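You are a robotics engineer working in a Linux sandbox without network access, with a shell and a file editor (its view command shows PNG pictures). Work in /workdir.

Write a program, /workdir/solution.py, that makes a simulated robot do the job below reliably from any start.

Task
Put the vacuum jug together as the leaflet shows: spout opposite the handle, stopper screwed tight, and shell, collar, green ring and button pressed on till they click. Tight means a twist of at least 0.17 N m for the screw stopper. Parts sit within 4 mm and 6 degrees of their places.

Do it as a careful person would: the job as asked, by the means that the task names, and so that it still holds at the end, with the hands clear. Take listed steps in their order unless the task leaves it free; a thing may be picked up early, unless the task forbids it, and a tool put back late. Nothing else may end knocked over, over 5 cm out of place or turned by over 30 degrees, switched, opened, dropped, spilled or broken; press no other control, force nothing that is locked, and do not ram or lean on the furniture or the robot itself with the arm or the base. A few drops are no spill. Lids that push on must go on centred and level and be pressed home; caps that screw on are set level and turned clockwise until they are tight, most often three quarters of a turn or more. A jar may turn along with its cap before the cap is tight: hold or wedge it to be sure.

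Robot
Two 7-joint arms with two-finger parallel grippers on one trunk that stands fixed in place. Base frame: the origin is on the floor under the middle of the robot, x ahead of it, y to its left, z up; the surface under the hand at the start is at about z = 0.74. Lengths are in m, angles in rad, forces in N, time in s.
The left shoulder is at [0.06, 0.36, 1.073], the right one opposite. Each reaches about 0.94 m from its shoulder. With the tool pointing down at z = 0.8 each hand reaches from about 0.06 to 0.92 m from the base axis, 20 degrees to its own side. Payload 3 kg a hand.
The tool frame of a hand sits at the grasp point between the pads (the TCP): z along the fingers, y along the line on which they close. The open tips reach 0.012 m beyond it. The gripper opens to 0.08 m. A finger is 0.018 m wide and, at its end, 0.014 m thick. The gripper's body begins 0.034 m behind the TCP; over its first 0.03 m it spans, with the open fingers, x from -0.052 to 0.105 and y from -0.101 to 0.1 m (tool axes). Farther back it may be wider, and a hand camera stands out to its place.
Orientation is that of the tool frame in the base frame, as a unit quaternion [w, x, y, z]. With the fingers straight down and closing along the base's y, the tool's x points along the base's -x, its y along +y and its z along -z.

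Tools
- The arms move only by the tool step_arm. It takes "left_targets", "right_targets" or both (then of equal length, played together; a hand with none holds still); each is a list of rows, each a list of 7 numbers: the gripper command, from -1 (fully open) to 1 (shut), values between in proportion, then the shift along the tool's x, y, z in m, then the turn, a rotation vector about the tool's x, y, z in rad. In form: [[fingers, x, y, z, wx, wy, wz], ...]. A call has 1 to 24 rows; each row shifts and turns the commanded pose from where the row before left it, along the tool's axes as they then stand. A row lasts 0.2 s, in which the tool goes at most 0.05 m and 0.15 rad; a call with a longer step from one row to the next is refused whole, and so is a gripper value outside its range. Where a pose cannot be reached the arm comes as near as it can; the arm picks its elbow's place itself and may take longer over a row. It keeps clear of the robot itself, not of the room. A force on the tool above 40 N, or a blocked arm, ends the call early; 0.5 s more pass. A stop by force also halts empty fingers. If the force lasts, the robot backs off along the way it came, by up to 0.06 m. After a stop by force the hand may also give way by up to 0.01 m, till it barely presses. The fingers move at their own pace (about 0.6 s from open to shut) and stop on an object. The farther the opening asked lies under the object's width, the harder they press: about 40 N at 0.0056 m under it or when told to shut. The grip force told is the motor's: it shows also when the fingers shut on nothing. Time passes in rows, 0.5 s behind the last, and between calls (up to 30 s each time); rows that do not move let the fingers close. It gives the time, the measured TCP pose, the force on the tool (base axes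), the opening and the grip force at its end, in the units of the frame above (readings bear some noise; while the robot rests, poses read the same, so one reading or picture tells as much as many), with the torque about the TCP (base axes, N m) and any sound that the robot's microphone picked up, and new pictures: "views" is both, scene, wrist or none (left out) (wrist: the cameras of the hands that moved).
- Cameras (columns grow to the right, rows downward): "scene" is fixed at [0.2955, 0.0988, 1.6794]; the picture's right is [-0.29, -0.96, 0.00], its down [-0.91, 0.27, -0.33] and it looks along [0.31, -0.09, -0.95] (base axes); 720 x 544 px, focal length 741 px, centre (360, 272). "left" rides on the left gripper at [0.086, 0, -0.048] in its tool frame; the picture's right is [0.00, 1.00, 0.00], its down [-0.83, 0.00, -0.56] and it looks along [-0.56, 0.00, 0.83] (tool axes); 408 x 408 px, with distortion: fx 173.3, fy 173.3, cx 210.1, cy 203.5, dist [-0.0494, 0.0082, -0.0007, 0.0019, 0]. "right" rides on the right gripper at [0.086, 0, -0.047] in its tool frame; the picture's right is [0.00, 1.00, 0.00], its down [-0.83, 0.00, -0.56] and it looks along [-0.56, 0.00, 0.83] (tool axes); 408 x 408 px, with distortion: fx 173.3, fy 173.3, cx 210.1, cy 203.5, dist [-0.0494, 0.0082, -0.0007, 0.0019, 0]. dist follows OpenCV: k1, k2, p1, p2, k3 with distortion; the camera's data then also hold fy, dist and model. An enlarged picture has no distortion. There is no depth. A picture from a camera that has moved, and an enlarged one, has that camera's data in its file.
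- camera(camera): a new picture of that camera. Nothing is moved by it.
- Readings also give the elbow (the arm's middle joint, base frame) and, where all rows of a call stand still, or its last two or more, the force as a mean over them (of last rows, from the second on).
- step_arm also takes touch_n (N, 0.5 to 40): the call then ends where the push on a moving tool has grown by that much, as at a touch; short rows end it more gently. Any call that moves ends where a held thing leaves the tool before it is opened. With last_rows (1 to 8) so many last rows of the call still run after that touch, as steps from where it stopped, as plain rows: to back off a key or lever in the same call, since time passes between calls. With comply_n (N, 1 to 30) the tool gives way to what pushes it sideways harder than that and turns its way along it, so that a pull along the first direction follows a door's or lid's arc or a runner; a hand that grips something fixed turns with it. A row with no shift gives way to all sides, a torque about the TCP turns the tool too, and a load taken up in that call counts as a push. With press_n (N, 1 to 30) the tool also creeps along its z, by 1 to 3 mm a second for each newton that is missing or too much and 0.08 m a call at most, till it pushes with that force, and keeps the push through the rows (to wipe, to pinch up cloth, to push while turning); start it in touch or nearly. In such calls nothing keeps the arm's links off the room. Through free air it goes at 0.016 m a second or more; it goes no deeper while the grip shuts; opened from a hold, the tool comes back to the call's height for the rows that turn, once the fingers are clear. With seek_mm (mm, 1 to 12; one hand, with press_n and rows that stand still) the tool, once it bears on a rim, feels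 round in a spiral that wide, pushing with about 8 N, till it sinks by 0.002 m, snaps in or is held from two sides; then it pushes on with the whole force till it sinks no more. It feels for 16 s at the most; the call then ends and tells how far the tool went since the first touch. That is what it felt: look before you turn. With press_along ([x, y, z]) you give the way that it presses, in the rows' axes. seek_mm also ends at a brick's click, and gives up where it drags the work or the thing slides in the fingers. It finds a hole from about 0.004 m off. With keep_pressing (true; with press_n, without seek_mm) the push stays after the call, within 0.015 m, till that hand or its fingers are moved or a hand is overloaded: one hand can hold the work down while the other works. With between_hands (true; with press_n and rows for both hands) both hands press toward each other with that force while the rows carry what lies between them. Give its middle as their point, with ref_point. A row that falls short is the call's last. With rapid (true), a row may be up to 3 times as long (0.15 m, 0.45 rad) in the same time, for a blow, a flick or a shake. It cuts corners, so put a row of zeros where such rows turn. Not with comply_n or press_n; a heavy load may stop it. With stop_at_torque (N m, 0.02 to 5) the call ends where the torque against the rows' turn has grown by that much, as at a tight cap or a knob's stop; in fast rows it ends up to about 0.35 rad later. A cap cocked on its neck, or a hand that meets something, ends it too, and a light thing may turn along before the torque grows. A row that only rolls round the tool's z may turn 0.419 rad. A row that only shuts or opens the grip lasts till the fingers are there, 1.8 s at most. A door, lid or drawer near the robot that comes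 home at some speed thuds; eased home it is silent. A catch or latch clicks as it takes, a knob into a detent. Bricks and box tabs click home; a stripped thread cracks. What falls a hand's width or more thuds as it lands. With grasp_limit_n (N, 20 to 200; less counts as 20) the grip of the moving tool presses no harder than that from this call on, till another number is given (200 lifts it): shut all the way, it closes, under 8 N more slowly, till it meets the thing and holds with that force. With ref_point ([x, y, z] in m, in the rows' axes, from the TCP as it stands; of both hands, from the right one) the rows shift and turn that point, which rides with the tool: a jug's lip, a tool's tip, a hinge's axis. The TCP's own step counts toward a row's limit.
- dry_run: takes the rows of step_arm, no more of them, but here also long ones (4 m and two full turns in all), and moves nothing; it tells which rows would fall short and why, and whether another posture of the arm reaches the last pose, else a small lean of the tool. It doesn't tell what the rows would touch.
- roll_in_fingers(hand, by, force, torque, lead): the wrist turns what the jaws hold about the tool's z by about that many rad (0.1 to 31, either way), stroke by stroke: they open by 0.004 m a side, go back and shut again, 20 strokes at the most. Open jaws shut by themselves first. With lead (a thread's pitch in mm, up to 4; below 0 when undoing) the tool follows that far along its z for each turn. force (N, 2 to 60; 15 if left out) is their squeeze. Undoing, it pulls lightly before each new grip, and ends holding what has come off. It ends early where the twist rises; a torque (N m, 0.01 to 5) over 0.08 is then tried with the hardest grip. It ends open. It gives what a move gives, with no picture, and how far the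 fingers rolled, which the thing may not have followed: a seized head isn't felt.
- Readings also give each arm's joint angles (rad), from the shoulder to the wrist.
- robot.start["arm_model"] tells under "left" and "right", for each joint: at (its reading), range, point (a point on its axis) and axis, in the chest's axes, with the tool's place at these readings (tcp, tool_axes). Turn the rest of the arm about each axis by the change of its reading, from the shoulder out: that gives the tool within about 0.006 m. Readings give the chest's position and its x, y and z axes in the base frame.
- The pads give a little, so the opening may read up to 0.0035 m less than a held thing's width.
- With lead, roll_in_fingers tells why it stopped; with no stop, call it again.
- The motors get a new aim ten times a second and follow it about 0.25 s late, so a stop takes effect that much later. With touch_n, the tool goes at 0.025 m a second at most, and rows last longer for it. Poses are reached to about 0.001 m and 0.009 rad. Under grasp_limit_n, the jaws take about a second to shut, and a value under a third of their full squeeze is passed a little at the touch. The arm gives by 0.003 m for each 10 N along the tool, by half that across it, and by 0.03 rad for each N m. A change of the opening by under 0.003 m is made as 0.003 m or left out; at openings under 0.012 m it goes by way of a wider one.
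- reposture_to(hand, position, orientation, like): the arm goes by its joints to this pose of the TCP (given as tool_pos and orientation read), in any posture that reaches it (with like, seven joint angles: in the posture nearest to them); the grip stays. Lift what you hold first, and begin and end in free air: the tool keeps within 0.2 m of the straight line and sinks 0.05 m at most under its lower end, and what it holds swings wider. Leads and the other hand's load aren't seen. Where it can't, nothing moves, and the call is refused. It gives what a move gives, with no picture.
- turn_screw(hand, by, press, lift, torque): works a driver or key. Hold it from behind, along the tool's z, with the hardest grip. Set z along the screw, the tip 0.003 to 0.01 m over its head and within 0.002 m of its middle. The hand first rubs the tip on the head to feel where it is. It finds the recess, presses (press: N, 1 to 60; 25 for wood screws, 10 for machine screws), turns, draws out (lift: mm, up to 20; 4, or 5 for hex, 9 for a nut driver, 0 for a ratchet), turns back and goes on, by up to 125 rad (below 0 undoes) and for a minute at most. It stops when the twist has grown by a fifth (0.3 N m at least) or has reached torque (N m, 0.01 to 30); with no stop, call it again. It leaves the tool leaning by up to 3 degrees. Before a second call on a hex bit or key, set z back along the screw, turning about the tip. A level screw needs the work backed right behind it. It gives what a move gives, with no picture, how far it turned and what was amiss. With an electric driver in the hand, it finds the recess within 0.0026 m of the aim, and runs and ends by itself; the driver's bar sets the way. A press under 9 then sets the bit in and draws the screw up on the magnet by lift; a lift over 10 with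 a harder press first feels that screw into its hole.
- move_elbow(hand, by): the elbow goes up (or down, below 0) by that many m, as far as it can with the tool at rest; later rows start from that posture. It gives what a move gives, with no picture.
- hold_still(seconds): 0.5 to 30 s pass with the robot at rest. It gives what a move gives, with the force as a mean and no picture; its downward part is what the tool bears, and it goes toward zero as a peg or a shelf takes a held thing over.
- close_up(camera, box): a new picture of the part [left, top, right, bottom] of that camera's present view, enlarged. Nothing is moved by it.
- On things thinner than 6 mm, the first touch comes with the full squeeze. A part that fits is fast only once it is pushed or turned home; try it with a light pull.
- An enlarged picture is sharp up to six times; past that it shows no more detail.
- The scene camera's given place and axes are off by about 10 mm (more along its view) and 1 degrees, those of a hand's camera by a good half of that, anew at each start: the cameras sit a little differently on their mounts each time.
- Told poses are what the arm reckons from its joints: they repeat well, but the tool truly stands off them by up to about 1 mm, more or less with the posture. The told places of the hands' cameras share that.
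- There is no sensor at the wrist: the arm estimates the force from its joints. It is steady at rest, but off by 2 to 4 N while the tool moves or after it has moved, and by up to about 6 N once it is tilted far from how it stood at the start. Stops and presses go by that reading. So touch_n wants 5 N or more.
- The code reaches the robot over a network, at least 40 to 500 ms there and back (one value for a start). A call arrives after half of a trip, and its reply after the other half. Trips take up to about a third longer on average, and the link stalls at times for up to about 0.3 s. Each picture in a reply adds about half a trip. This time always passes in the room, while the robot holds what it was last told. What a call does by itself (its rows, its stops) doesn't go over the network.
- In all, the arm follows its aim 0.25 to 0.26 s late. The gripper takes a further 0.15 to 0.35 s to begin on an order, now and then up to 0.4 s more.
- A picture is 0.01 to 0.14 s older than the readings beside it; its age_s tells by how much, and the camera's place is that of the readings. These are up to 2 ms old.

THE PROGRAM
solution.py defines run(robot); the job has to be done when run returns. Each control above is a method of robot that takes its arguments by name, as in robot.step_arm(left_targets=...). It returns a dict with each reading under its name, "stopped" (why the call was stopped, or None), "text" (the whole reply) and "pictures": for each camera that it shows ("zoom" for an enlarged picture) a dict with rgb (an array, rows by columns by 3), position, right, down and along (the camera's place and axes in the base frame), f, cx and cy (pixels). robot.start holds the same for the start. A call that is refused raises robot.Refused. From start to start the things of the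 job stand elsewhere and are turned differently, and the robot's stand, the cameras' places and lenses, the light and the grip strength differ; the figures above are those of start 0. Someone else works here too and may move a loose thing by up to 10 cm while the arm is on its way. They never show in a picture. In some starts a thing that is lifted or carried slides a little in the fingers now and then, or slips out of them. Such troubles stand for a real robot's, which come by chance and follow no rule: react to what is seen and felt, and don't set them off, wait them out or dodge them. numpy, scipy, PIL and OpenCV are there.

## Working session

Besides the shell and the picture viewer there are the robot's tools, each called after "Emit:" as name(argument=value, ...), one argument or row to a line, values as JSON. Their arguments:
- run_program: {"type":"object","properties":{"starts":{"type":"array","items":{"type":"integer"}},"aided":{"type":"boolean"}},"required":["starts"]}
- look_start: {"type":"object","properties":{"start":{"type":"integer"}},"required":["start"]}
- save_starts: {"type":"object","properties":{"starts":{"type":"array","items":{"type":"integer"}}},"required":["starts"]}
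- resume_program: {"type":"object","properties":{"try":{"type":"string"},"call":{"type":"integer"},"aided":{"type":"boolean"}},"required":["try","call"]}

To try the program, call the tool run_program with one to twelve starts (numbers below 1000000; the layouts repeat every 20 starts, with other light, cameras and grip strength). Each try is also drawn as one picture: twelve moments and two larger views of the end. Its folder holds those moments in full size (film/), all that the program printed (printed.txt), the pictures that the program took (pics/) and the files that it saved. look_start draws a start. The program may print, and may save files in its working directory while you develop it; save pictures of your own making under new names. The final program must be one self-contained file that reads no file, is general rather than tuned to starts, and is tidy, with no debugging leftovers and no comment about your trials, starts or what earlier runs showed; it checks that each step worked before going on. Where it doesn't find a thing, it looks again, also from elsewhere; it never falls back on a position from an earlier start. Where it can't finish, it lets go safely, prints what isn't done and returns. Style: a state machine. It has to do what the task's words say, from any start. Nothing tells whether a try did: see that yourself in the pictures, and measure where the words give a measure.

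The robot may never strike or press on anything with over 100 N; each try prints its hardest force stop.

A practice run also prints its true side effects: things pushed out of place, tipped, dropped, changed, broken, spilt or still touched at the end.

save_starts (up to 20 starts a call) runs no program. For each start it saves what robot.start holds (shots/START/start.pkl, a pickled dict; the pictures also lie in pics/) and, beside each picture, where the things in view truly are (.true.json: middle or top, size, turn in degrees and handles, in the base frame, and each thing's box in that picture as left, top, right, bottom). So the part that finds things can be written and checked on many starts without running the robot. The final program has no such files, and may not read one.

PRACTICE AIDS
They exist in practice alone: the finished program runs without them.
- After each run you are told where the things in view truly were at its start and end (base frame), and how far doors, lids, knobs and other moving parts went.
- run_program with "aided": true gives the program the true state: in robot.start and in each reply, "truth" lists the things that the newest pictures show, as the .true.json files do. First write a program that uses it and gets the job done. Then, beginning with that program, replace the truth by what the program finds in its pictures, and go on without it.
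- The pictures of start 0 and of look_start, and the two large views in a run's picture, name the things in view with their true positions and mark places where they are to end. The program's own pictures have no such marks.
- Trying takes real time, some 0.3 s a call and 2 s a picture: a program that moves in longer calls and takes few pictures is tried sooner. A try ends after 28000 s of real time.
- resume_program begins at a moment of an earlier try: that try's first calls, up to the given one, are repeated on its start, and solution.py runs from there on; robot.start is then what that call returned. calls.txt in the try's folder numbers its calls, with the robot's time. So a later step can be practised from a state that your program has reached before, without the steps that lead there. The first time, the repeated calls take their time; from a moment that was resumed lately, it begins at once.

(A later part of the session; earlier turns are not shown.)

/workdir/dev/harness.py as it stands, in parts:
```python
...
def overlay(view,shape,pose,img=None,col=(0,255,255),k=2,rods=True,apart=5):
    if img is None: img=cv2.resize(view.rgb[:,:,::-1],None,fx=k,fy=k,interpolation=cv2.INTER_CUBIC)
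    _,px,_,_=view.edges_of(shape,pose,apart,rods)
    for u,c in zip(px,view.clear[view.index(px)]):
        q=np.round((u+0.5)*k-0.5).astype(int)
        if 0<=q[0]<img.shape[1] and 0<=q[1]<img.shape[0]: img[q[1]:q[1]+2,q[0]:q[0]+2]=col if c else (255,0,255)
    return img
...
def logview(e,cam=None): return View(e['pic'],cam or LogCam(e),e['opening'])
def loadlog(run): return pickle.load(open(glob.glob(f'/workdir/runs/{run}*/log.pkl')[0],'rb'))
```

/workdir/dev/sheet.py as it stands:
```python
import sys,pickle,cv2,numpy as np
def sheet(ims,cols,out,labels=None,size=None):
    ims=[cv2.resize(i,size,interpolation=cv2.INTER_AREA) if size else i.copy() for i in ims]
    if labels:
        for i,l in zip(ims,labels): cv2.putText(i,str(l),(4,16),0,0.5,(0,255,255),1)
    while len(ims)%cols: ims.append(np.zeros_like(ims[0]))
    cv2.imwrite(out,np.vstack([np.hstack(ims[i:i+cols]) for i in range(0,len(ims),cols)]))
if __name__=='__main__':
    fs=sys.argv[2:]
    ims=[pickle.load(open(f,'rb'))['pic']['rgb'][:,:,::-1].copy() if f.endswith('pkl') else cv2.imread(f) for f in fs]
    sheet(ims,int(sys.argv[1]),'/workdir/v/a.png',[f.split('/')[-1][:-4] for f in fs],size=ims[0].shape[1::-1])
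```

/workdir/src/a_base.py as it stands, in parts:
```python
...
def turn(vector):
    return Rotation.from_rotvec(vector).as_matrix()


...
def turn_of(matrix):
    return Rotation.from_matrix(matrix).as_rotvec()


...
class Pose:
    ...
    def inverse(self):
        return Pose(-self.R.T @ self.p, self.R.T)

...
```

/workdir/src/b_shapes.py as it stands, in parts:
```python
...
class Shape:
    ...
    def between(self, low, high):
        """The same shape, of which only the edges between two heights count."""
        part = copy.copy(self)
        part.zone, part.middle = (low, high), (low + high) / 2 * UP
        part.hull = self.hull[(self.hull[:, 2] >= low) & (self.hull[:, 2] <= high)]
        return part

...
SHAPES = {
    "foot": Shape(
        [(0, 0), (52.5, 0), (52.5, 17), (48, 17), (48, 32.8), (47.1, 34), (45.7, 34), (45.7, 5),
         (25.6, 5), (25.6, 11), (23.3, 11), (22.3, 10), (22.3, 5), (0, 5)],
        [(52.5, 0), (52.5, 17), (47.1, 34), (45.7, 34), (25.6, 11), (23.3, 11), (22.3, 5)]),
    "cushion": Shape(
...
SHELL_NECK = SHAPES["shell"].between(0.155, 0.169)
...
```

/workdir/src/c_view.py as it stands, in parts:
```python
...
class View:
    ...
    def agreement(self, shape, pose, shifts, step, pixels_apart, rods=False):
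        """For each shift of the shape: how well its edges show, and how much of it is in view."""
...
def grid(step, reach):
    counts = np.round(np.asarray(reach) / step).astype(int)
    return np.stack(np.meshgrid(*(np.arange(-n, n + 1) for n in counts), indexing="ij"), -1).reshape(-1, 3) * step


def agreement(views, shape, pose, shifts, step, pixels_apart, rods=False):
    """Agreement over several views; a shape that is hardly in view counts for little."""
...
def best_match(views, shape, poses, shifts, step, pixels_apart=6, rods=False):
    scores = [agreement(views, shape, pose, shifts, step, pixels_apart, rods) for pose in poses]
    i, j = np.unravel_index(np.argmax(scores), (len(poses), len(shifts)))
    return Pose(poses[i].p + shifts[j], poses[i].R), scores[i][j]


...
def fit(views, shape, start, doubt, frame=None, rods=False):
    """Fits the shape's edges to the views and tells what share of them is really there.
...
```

```bash
cd /workdir && cat dev/harness.py dev/show.py dev/r2.py dev/t6.py dev/t7.py dev/t8.py; ls runs; cat runs/017*/printed.txt | tail -30
```

```text
import sys,glob,pickle,json,os,time,re
import numpy as np,cv2
np.set_printoptions(suppress=True,precision=3,linewidth=170)
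def source(upto='z'):
    return '\n'.join(open(f).read().rstrip('\n')+'\n' for f in sorted(glob.glob('/workdir/src/[a-z]_*.py')) if os.path.basename(f)[0]<=upto)
exec(compile(source(),'solution.py','exec'))
from sheet import sheet
NAMES={'jug foot':'foot','liner cushion':'cushion','mirrored flask liner':'liner','neck seal':'seal','tea leaf basket':'basket','steel jug shell':'shell','spout collar':'collar','screw stopper':'stopper','marker ring':'ring','pouring button':'button'}
LONG={v:k for k,v in NAMES.items()}
class Cam:
    def __init__(s,m=np.zeros(6),hand='left'):
        s.fix=Pose(m[:3],turn(m[3:6]))
        s.mount=Pose([0.0856,0,-0.0483] if hand=='left' else [0.0853,0,-0.0463],np.array([[0,-0.8272,-0.5619],[1,0,0],[0,-0.5619,0.8272]]))
def true_pose(name,t):
    a=np.radians(t['yaw']);c=np.array(t['centre'])
    if name=='shell' and t['tilt']>45:
        ax=heading(a-np.pi/2);h=-heading(a)*np.cos(0.49)-UP*np.sin(0.49);mid=c-0.0245*h;mid[2]=0.7925
        return Pose(mid-0.084*ax,np.column_stack([-h,np.cross(ax,-h),ax]))
    c=c+heading(a)*{'shell':0.0245,'collar':-0.01}.get(name,0);c[2]=t['foot_top_z'][0]
    return upright(c,a)
def overlay(view,shape,pose,img=None,col=(0,255,255),k=2,rods=True,apart=5):
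    if img is None: img=cv2.resize(view.rgb[:,:,::-1],None,fx=k,fy=k,interpolation=cv2.INTER_CUBIC)
    _,px,_,_=view.edges_of(shape,pose,apart,rods)
    for u,c in zip(px,view.clear[view.index(px)]):
        q=np.round((u+0.5)*k-0.5).astype(int)
        if 0<=q[0]<img.shape[1] and 0<=q[1]<img.shape[0]: img[q[1]:q[1]+2,q[0]:q[0]+2]=col if c else (255,0,255)
    return img
def box_cloud(pose,size,sp=0.012):
    ax=[np.linspace(-s/2,s/2,int(s/sp)+2) for s in size];g=np.stack(np.meshgrid(*ax,indexing='ij'),-1).reshape(-1,3)
    return pose.place(g[(np.abs(g)>np.array(size)/2-1e-6).any(1)&(g[:,2]>-size[2]/2+1e-6)])
def true_fixtures(things):
    out=[]
    for t in things:
        if t['name']=='jug leaflet':
            a=np.radians(t['yaw']);w=heading(a);b=heading(a+np.pi/2);c=np.array(t['centre']);c[2]=0.74;f=c-0.097*b
            out.append(np.array([f+u*w+v*(0.134*b+0.265*UP) for u in np.linspace(-.21,.21,36) for v in np.linspace(0,1,25)]))
        elif 'board' in t['name']:
            c=np.array(t['centre']);c[2]=0.825
            out.append(box_cloud(upright(c),(0.09,0.32,0.17),0.015))
    return np.vstack(out) if out else np.zeros((0,3))
def true_things(start):
    T={}
    for f in glob.glob(f'/workdir/shots/{start%20}/pics/*.true.json'):
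        for t in json.load(open(f))['things']: T[t['name'] if t['name'] in NAMES else t['name']+str(t['centre'])]=t
    return list(T.values())
class FakeRobot:
    def __init__(s,i): s.start=pickle.load(open(f'/workdir/shots/{i}/start.pkl','rb'))
class LogCam:
    def __init__(s,e): s.fix=Pose(*e['fix']);s.mount=Pose(*e['mount'])
def logview(e,cam=None): return View(e['pic'],cam or LogCam(e),e['opening'])
def loadlog(run): return pickle.load(open(glob.glob(f'/workdir/runs/{run}*/log.pkl')[0],'rb'))
from harness import *
L=loadlog(sys.argv[1]);idx=eval('np.r_['+sys.argv[2]+']');ims=[];lab=[];ov=len(sys.argv)<5 or sys.argv[4]!='raw'
for i in idx:
    if i>=len(L): break
    e=L[i];v=logview(e)
    ims.append(overlay(v,SHAPES[e['name']],Pose(*e['pose']),k=1,apart=14) if ov else v.rgb[:,:,::-1].copy());lab.append(f"{i} {e['tag']} {e['name']} c{e['call']}")
sheet(ims,int(sys.argv[3]),'/workdir/v/a.png',lab);print(len(L))
def run(robot):
    J=resume(robot,'/workdir/runs/013_start5/state_seal.pkl',5)
    try:
        L,A=J.arms
        y=J.parts['collar'].yaw;J.pick(L,'collar',[y+np.pi/2,y-np.pi/2],200);C=L.pose@J.held[1]
        ONTO['collar']='seal'
        yaw=bearing(-L.pose.R[:,0])+J.parts['shell'].yaw-C.yaw
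        p,yaw=J.over(L,[yaw]);J.creep(L,p,yaw,0.024,30,dz=0.002,zmin=-0.025);J.inhand(L);J.tru('collar','shell');L.play([[1,0,0,-0.008,0,0,0]]);J.fitted.append(J.release(L))
        J.sight(L,'collar',tool_down([0,0,0],yaw).R);J.tru('collar','shell');J.save('collar')
        J.pick(L,'basket',force=20);p,yaw=J.over(L);J.creep(L,p,yaw,0.06,4,dz=0.003,zmin=-0.01);J.tru('basket');J.fitted.append(J.release(L))
        J.sight(L,'collar',tool_down([0,0,0],yaw).R);J.tru('basket','collar');J.save('basket')
        J.pick(L,'stopper',force=200);p,yaw=J.over(L,[bearing(J.parts['foot'].p-L.shoulder)+1.7]);J.creep(L,p,yaw,0.025,8,dz=0.002,zmin=-0.01);J.inhand(L);J.tru('stopper','collar');J.save('stopper')
    finally: J.dump()
from harness import *
GZ=dict(cushion=.019,liner=.157,seal=.0195,collar=.036,basket=.075,stopper=.036,ring=.016,button=.021)
GW=dict(cushion=.0432,liner=.044,seal=.0492,collar=.06,basket=.008,stopper=.0512,ring=.047,button=.028)
ORDER=['cushion','liner','shell','seal','collar','basket','stopper','ring','button']
SEAT=dict(cushion=5,liner=21,shell=17,seal=179,collar=171,basket=145,stopper=200,ring=236,button=235)
for i in range(20):
    r=FakeRobot(i);arms=[Arm(r,'left'),Arm(r,'right')];th=true_things(i)
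    P={NAMES[t['name']]:true_pose(NAMES[t['name']],t) for t in th if t['name'] in NAMES};fx=true_fixtures(th)
    F=P['foot'];line_=[];t0=time.time()
    if len(P)<10: print(i,'missing',set(SHAPES)-set(P))
    for n in ORDER:
        if n not in P: continue
        def obs(): return np.vstack([fx]+[p.place(SHAPES[k].cloud if not (k=='shell' and p.p[2]>0.75 and p.tilt<0.1) else SHAPES[k].hull) for k,p in P.items() if k!=n])
        O=obs();res=[]
        for a in arms:
            if n=='shell':
                if P[n].tilt<0.5: g=0.03
                else:
                    c=P[n].place([0,0,0.162]);y=bearing(P[n].axis)
                    g=max(descent_clearance(a,tool_down(c,y+(0 if s>0 else np.pi),s*lean),0.066,O) for lean in (0.5,0.7) for s in (-1,1))
                pl=max(descent_clearance(a,tool_down(F.p+0.19*UP,y,0),.05,fx) for y in np.arange(12)*np.pi/6)
            else:
                g=max(descent_clearance(a,tool_down(P[n].p+GZ[n]*UP,y,0),GW[n]+0.014,O) for y in np.arange(36)*np.pi/18)
                Oj=np.vstack([fx]+[p.place(SHAPES[k].cloud) for k,p in P.items() if k!=n and apart(p.p,F.p)>0.01])
                pl=max(descent_clearance(a,tool_down(F.p+(GZ[n]+SEAT[n]*MM)*UP,y,0),GW[n]+0.008,Oj) for y in np.arange(18)*np.pi/9)
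            res.append((int(g*1e3) if g>=0 else -1,int(pl*1e3) if pl>=0 else -1))
        if max(min(x) for x in res)<12: line_.append(f'{n} {res}')
        P[n]=upright(F.p+SEAT[n]*MM*UP)
    print(i,F.p[:2],'; '.join(line_),round(time.time()-t0,1))
from harness import *
for run in sys.argv[1:]:
    L=loadlog(run);cal=[e for e in L if e['tag']=='cal' and e['hand']==L[0]['hand']];cam=LogCam(cal[0]);vs=[logview(e,cam) for e in cal];t0=time.time()
    foot,miss,q=calibrate(cam,vs,Pose(*cal[0]['pose']))
    print(run,cam.fix.p*1e3,turn_of(cam.fix.R)*1e3,(foot.p-cal[0]['pose'][0])*1e3,miss*1e3,q,time.time()-t0)
    for e in L[len(cal):]:
        v=logview(e,cam);sh=SHAPES[e['name']];P=Pose(*e['pose'])
        P1=home_in([v],sh,P,[.004,.004,.004]);P2,q=fit([v],sh,P1,doubt(.002,.002,0.01))
        print('  ',e['tag'],e['name'],P2.p*1e3,turn_of(P2.R@P.R.T)*1e3,round(q,2))
from harness import *
L=loadlog('011_start5');cal=L[:7];cam=LogCam(cal[0]);vs=[logview(e,cam) for e in cal];calibrate(cam,vs,Pose(*cal[0]['pose']))
sh=SHAPES['liner'];v1,v2,v3=[logview(L[i],cam) for i in (15,16,17)]
P=home_in([v1,v2],sh,Pose(*L[15]['pose']),[.004,.004,0]);P,q=fit([v1,v2],sh,P,doubt(.002,.001));print(P.p,q)
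sh2=SHAPES['cushion'];w1,w2,w3=[logview(L[i],cam) for i in (7,8,9)]
Q=home_in([w1,w2],sh2,Pose(*L[7]['pose']),[.004,.004,0]);Q,q=fit([w1,w2],sh2,Q,doubt(.002,.001));print(Q.p,q)
sheet([overlay(v,sh,P,k=2,apart=10) for v in (v1,v2)]+[overlay(v,sh2,Q,k=2,apart=10) for v in (w2,w3)],2,'../v/a.png')
002_start4
003_start12
004_start12
005_start12
006_start12
007_start12
008_start2
009_start2
010_start20
010_start21
010_start23
010_start25
010_start27
010_start29
010_start32
010_start33
010_start34
010_start39
011_start1
011_start5
011_start6
012_start1
012_start5
013_start5
014_start5
015_start5
016_start1
016_start7
017_start1
erect 0.8 1 0.0 [0.03 0.03 1.16] call 89
     # 90 step_arm ["left joints allow a turn about the tool's z of: [3.665, -1.92]"] ["left joints allow a turn about the tool's z of"]
   lying [-0.8  -1.26 -0.18] [ 0.    0.   -6.51] q 0.55
     # 92 step_arm ["left joints allow a turn about the tool's z of: [4.538, -2.094]"] ["left joints allow a turn about the tool's z of"]
   lying2 [-0.32  0.17  0.51] [ 0.   -0.    1.24] q 0.58
     # 94 step_arm ["left joints allow a turn about the tool's z of: [4.538, -2.618]"] ["left joints allow a turn about the tool's z of"]
     # 95 step_arm ["left joints allow a turn about the tool's z of: [4.538, -2.618]"] ["left joints allow a turn about the tool's z of"]
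   at [-0.56  0.33  0.25] [ 1.2 -1.5 -0.4]
     # 96 step_arm ["left joints allow a turn about the tool's z of: [4.538, -2.618]"] ["left joints allow a turn about the tool's z of"]
   w 0.0515 [ 0.5 -1.6 -0.1]
     # 97 step_arm ["left joints allow a turn about the tool's z of: [3.84, -2.094]"] ["left joints allow a turn about the tool's z of"]
   pivot [ 2.31 -3.12 -3.45] [   0.44 1479.36   -1.46] q 0.36 w 0.0507 [ 1.1  0.5 -4.3]
   T shell [-21.99 238.68  52.5 ] yaw 88.0 tilt 64 [0.782, 1.012]
Traceback (most recent call last):
  File "solution.py", line 913, in run
    J.erect(L)
    ~~~~~~~^^^
  File "solution.py", line 824, in erect
    t=upright(spot+.02*UP,y)@s.held[1].inverse();s.travel(arm,t);pivot('upright');print('   joints',s.r.hold_still(seconds=.5)[arm.side+'_joint angles'],np.round(arm.posture(arm.pose)[2],2))
                                                 ~~~~~~~~^^^^^^^
  File "solution.py", line 716, in travel
    arm.move(*route(arm,goal,op,s.obstacles(),s.load()))
              ~~~~~^^^^^^^^^^^^^^^^^^^^^^^^^^^^^^^^^^^^
  File "solution.py", line 654, in route
    raise Trouble("there is no free way for the arm")
<run_path>.Trouble: there is no free way for the arm
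```

View /workdir/start0/pics/000_scene.png

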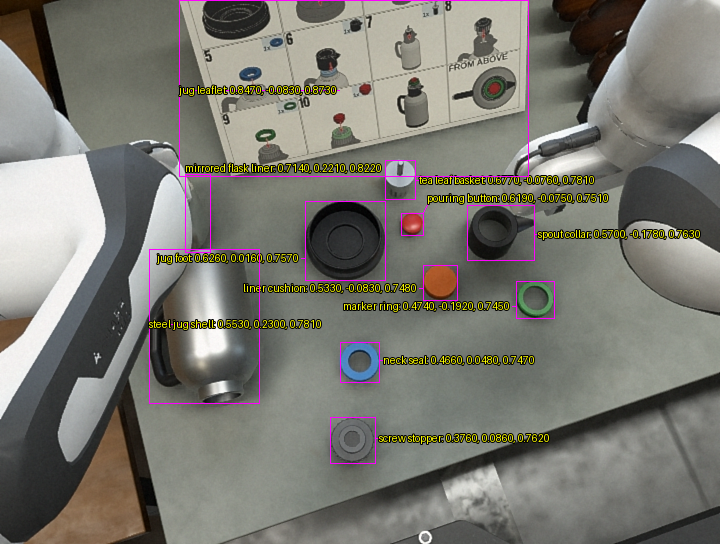

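```bash
cd /workdir/dev && cat > t9.py <<'EOF'
from harness import *
ims=[];lab=[]
for run in ['012_start1','012_start5','016_start1','017_start1']:
    L=loadlog(run)
    for i,e in enumerate(L):
        if e['tag'] in('lifted','upright','lying2'):
            v=logview(e);ims.append(v.rgb[:,:,::-1].copy());lab.append(f"{run} {i} {e['tag']}")
sheet(ims,4,'/workdir/v/a.png',lab)
EOF
python3 t9.py; grep -n "pivot\|T shell\|erect" ../runs/01[2367]*/printed.txt | cut -c1-220
```

```text
../runs/012_start1/printed.txt:31:erect 0.8 1 0.0 [0.03 0.03 1.16] call 71
../runs/012_start1/printed.txt:36:   pivot [1.03 0.34 0.54] [ -46.95 -259.16  -33.78] q 0.71 w 0.0511 [ 0.3 -1.1 -1.3]
../runs/012_start1/printed.txt:37:   T shell [-26.3  253.07  52.5 ] yaw 80.0 tilt 75 [0.695, 0.904]
../runs/012_start1/printed.txt:38:   pivot [-4.96 -0.58  1.08] [   1.3  -613.21    5.11] q 0.39 w 0.0507 [-2.7 -2.4 -1.8]
../runs/012_start1/printed.txt:39:   T shell [ 29.11 195.49  11.  ] yaw -4.0 tilt 40 [0.751, 0.992]
../runs/012_start1/printed.txt:43:   T shell [ 50.14 236.48   0.  ] yaw 3.0 tilt 0 [0.74, 0.908]
../runs/012_start1/printed.txt:44:== state erect call 88
../runs/012_start1/printed.txt:72:   T shell [ 0.97 -1.23 16.  ] yaw 18.0 tilt 0 [0.756, 0.924]
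../runs/012_start5/printed.txt:31:erect 0.8 1 0.0 [0.03 0.03 1.24] call 81
../runs/012_start5/printed.txt:36:   pivot [-0.24  1.1   1.39] [  -9.57 -255.81    6.86] q 0.59 w 0.051 [-2.5 -2.2  1.1]
../runs/012_start5/printed.txt:37:   T shell [-218.34  124.62   52.5 ] yaw 116.0 tilt 75 [0.695, 0.904]
../runs/012_start5/printed.txt:38:   pivot [ 0.09 -0.3   0.27] [ -11.24 -449.35  -17.37] q 0.50 w 0.0507 [-0.3 -1.5 -1. ]
../runs/012_start5/printed.txt:39:   T shell [-159.9   133.29    4.  ] yaw 3.0 tilt 25 [0.744, 0.97]
../runs/012_start5/printed.txt:43:   T shell [-145.92  165.72    0.  ] yaw 4.0 tilt 0 [0.74, 0.908]
../runs/012_start5/printed.txt:44:== state erect call 99
../runs/012_start5/printed.txt:72:   T shell [ 1.69  0.08 16.  ] yaw 55.0 tilt 0 [0.756, 0.924]
../runs/013_start5/printed.txt:25:   T shell [ 2.69 -0.92 16.  ] yaw 55.0 tilt 0 [0.756, 0.924]
../runs/013_start5/printed.txt:28:   T shell [ 1.69  0.08 16.  ] yaw 55.0 tilt 0 [0.756, 0.924]
../runs/016_start1/printed.txt:25:erect 0.8 1 0.0 [0.03 0.03 1.16] call 94
../runs/016_start1/printed.txt:30:   pivot [0.68 0.2  0.42] [ -30.92 -259.91  -11.95] q 0.72 w 0.0511 [ 0.3 -0.7 -1.9]
../runs/016_start1/printed.txt:31:   T shell [-26.86 255.1   52.5 ] yaw 80.0 tilt 75 [0.695, 0.904]
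../runs/016_start1/printed.txt:32:   pivot [1.32 0.98 0.51] [  4.56 386.89  -3.96] q 0.22 w 0.0507 [-1.7 -0.8 -1.2]
../runs/016_start1/printed.txt:33:   T shell [ 29.58 193.95  11.  ] yaw -3.0 tilt 42 [0.751, 0.993]
../runs/016_start1/printed.txt:36:   T shell [  4.29 310.71  52.5 ] yaw -47.0 tilt 90 [0.697, 0.864]
../runs/016_start7/printed.txt:27:erect 0.8 1 5.759586531581287 [0.03 0.03 1.47] call 101
../runs/016_start7/printed.txt:34:    J.erect(L)
../runs/016_start7/printed.txt:36:  File "solution.py", line 802, in erect
../runs/017_start1/printed.txt:87:erect 0.8 1 0.0 [0.03 0.03 1.16] call 89
../runs/017_start1/printed.txt:98:   pivot [ 2.31 -3.12 -3.45] [   0.44 1479.36   -1.46] q 0.36 w 0.0507 [ 1.1  0.5 -4.3]
../runs/017_start1/printed.txt:99:   T shell [-21.99 238.68  52.5 ] yaw 88.0 tilt 64 [0.782, 1.012]
../runs/017_start1/printed.txt:106:    J.erect(L)
../runs/017_start1/printed.txt:108:  File "solution.py", line 824, in erect
../runs/017_start1/printed.txt:109:    t=upright(spot+.02*UP,y)@s.held[1].inverse();s.travel(arm,t);pivot('upright');print('   joints',s.r.hold_still(seconds=.5)[arm.side+'_joint angles'],np.round(arm.posture(arm.pose)[2Traceback (most recent call last):
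  File "/workdir/dev/t9.py", line 4, in <module>
    L=loadlog(run)
  File "/workdir/dev/harness.py", line 51, in loadlog
    def loadlog(run): return pickle.load(open(glob.glob(f'/workdir/runs/{run}*/log.pkl')[0],'rb'))
                                              ~~~~~~~~~~~~~~~~~~~~~~~~~~~~~~~~~~~~~~~~~~^^^
IndexError: list index out of range
```

View /workdir/v/a.png

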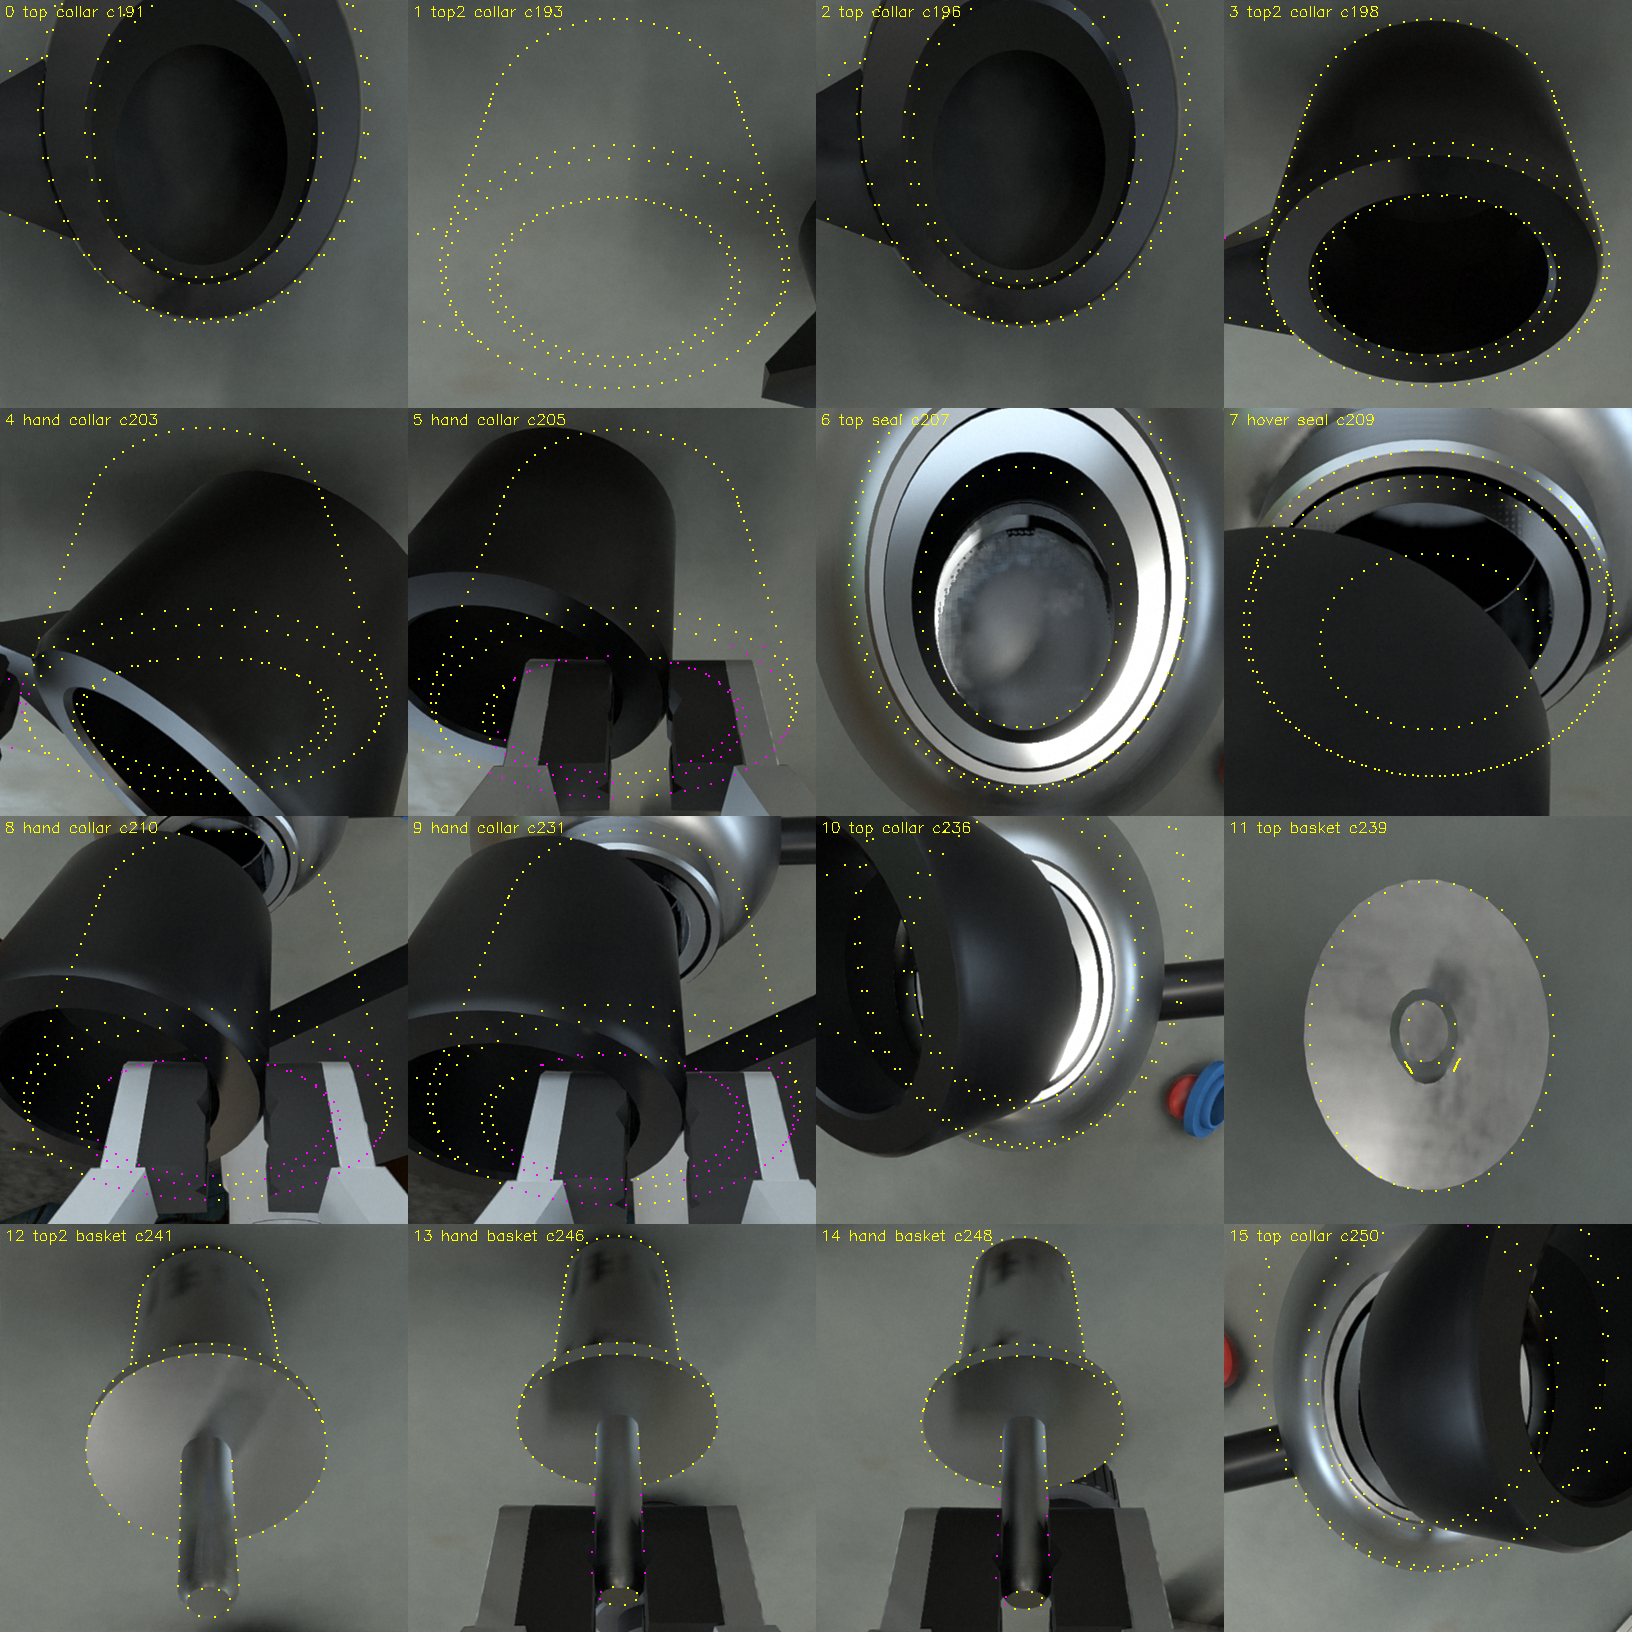

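```bash
cd /workdir/dev && ls ../runs/*/log.pkl; sed -i "s/for run in \[.*/for run in [r.split('\/')[-2] for r in sorted(glob.glob('..\/runs\/01[267]*\/log.pkl'))]:/" t9.py; python3 t9.py
```

```text
../runs/011_start1/log.pkl
../runs/011_start5/log.pkl
../runs/011_start6/log.pkl
../runs/012_start1/log.pkl
../runs/012_start5/log.pkl
../runs/013_start5/log.pkl
../runs/014_start5/log.pkl
../runs/015_start5/log.pkl
../runs/016_start7/log.pkl
../runs/017_start1/log.pkl
```

View /workdir/v/a.png

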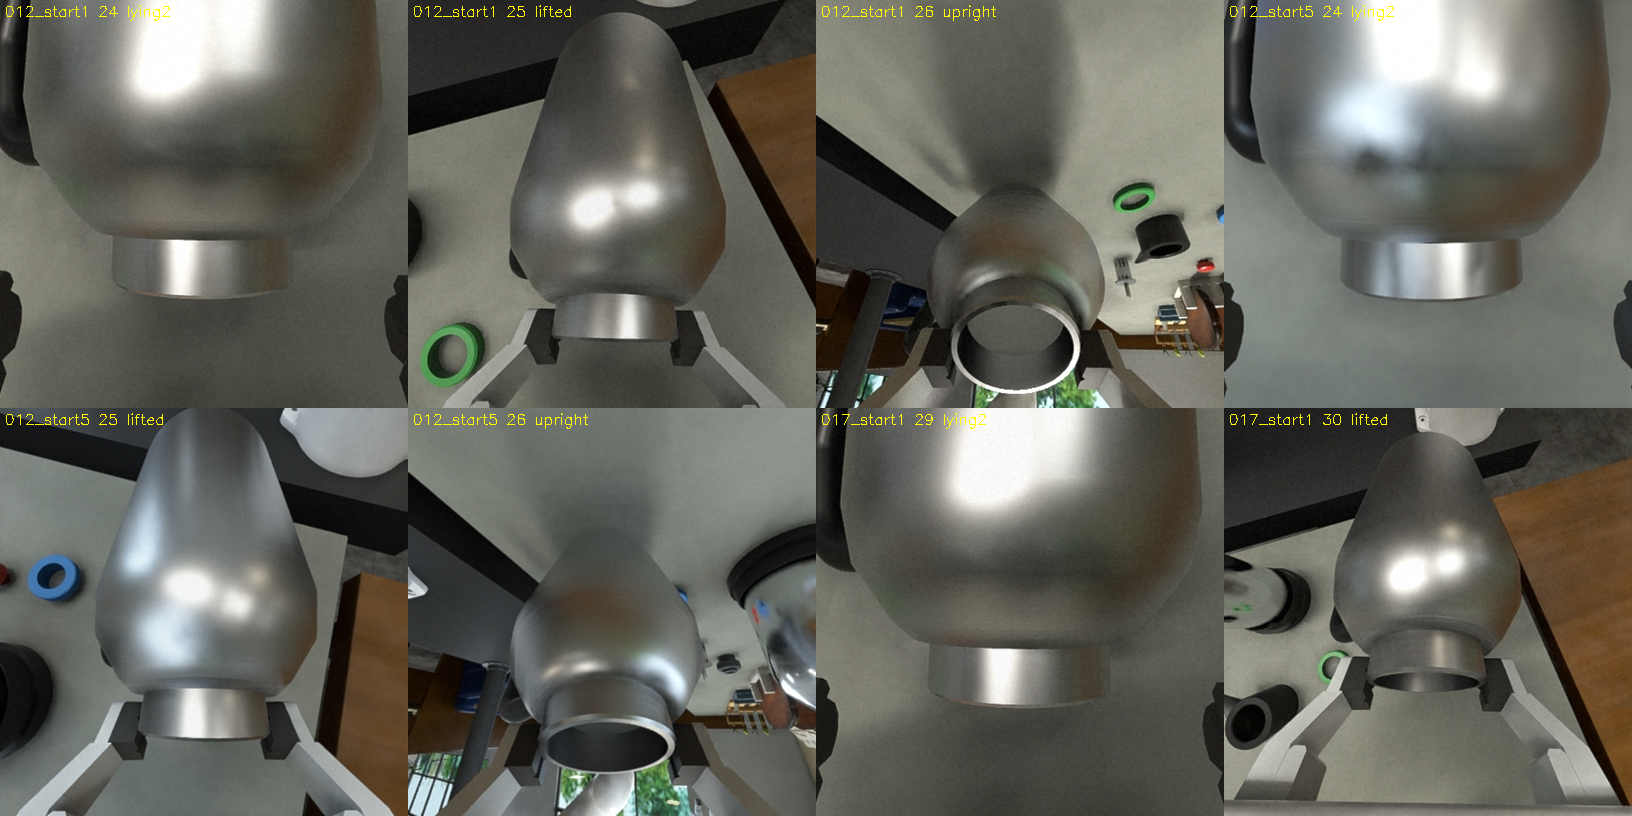

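```bash
cd /workdir/dev && cat > t9.py <<'EOF'
from harness import *
ims=[];lab=[];sh=SHAPES['shell'];top=sh.between(.12,.17)
for run in ['012_start1','012_start5','017_start1']:
    L=loadlog(run)
    for i,e in enumerate(L):
        if e['tag'] in('lifted','upright'):
            v=logview(e);T=v.tool;h=Pose(*e['held'][1:]);t0=time.time()
            hinge=Pose([0,0,.005]);A=np.arange(-1.3,0.6,.03)
            P=[T@hinge@Pose(R=turn([0,a,0]))@hinge.inverse()@h for a in A];sf=grid(.001,[.004,.002,.004])@T.R.T
            for s in (SHELL_NECK,top,sh):
                sc=np.array([agreement([v],s,p,sf,.001,8).max() for p in P]);k=sc.argmax()
                far=np.abs(A-A[k])>0.2
                st,_=best_match([v],s,[P[k]],sf,.001,8)
                H,q=fit([v],sh,st,[.002,.001,.002,.03,.03,.02],T,True)
                print(run,e['tag'],'a %.2f sc %.2f other %.2f at %.2f'%(A[k],sc[k],sc[far].max(),A[far][sc[far].argmax()]),'q %.2f'%q,turn_of(H.R@(T@h).R.T)@T.R,'tilt %.0f'%np.degrees(H.tilt),(st.p-P[k].p)@T.R*1e3,round(time.time()-t0,1))
                if s is top: ims.append(overlay(v,sh,H,k=1,apart=8));lab.append(f"{run} {i} {e['tag']}")
sheet(ims,3,'/workdir/v/a.png',lab)
EOF
python3 t9.py
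```

```text
012_start1 lifted a -0.25 sc 0.62 other 0.55 at -0.04 q 0.73 [-0.052 -0.259 -0.04 ] tilt 75 [-2.  1.  1.] 0.3
012_start1 lifted a -0.31 sc 0.54 other 0.41 at -0.10 q 0.42 [-0.023 -0.296 -0.005] tilt 73 [-3. -0.  0.] 0.6
012_start1 lifted a -0.25 sc 0.57 other 0.21 at -0.04 q 0.75 [-0.049 -0.259 -0.036] tilt 75 [-1.  2. -0.] 1.0
012_start1 upright a 0.47 sc 0.78 other 0.69 at 0.26 q 0.24 [ 0.001  0.477 -0.001] tilt 28 [ 4. -0.  4.] 0.3
012_start1 upright a -0.70 sc 0.62 other 0.47 at -1.03 q 0.66 [ 0.01  -0.698 -0.037] tilt 40 [ 0. -1. -1.] 0.5
012_start1 upright a -0.70 sc 0.49 other 0.34 at -1.03 q 0.75 [ 0.013 -0.707 -0.01 ] tilt 40 [ 1. -1. -2.] 0.9
012_start5 lifted a -0.37 sc 0.70 other 0.65 at -0.16 q 0.40 [ 0.005 -0.366 -0.008] tilt 69 [-4. -2. -2.] 0.2
012_start5 lifted a -0.37 sc 0.58 other 0.49 at -0.16 q 0.32 [ 0.    -0.369 -0.005] tilt 69 [-1.  1. -3.] 0.5
012_start5 lifted a -0.25 sc 0.55 other 0.25 at -0.04 q 0.63 [-0.006 -0.251  0.006] tilt 76 [-2.  2. -0.] 0.9
012_start5 upright a 0.23 sc 0.76 other 0.70 at -0.43 q 0.19 [ 0.01   0.236 -0.005] tilt 14 [-0. -2.  4.] 0.3
012_start5 upright a -0.43 sc 0.63 other 0.43 at 0.23 q 0.63 [ 0.004 -0.43  -0.044] tilt 24 [-1. -2.  0.] 0.6
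012_start5 upright a -0.43 sc 0.41 other 0.28 at -0.97 q 0.70 [ 0.014 -0.437 -0.009] tilt 25 [ 1. -2. -1.] 0.9
017_start1 lifted a -0.46 sc 0.61 other 0.59 at -0.10 q 0.38 [-0.001 -0.466 -0.008] tilt 63 [-4. -1.  1.] 0.2
017_start1 lifted a -0.46 sc 0.57 other 0.38 at 0.50 q 0.65 [-0.015 -0.455 -0.023] tilt 64 [-2. -0.  0.] 0.4
017_start1 lifted a -0.46 sc 0.44 other 0.23 at -0.16 q 0.65 [ 0.008 -0.461  0.005] tilt 64 [ 1.  0. -2.] 0.9
```

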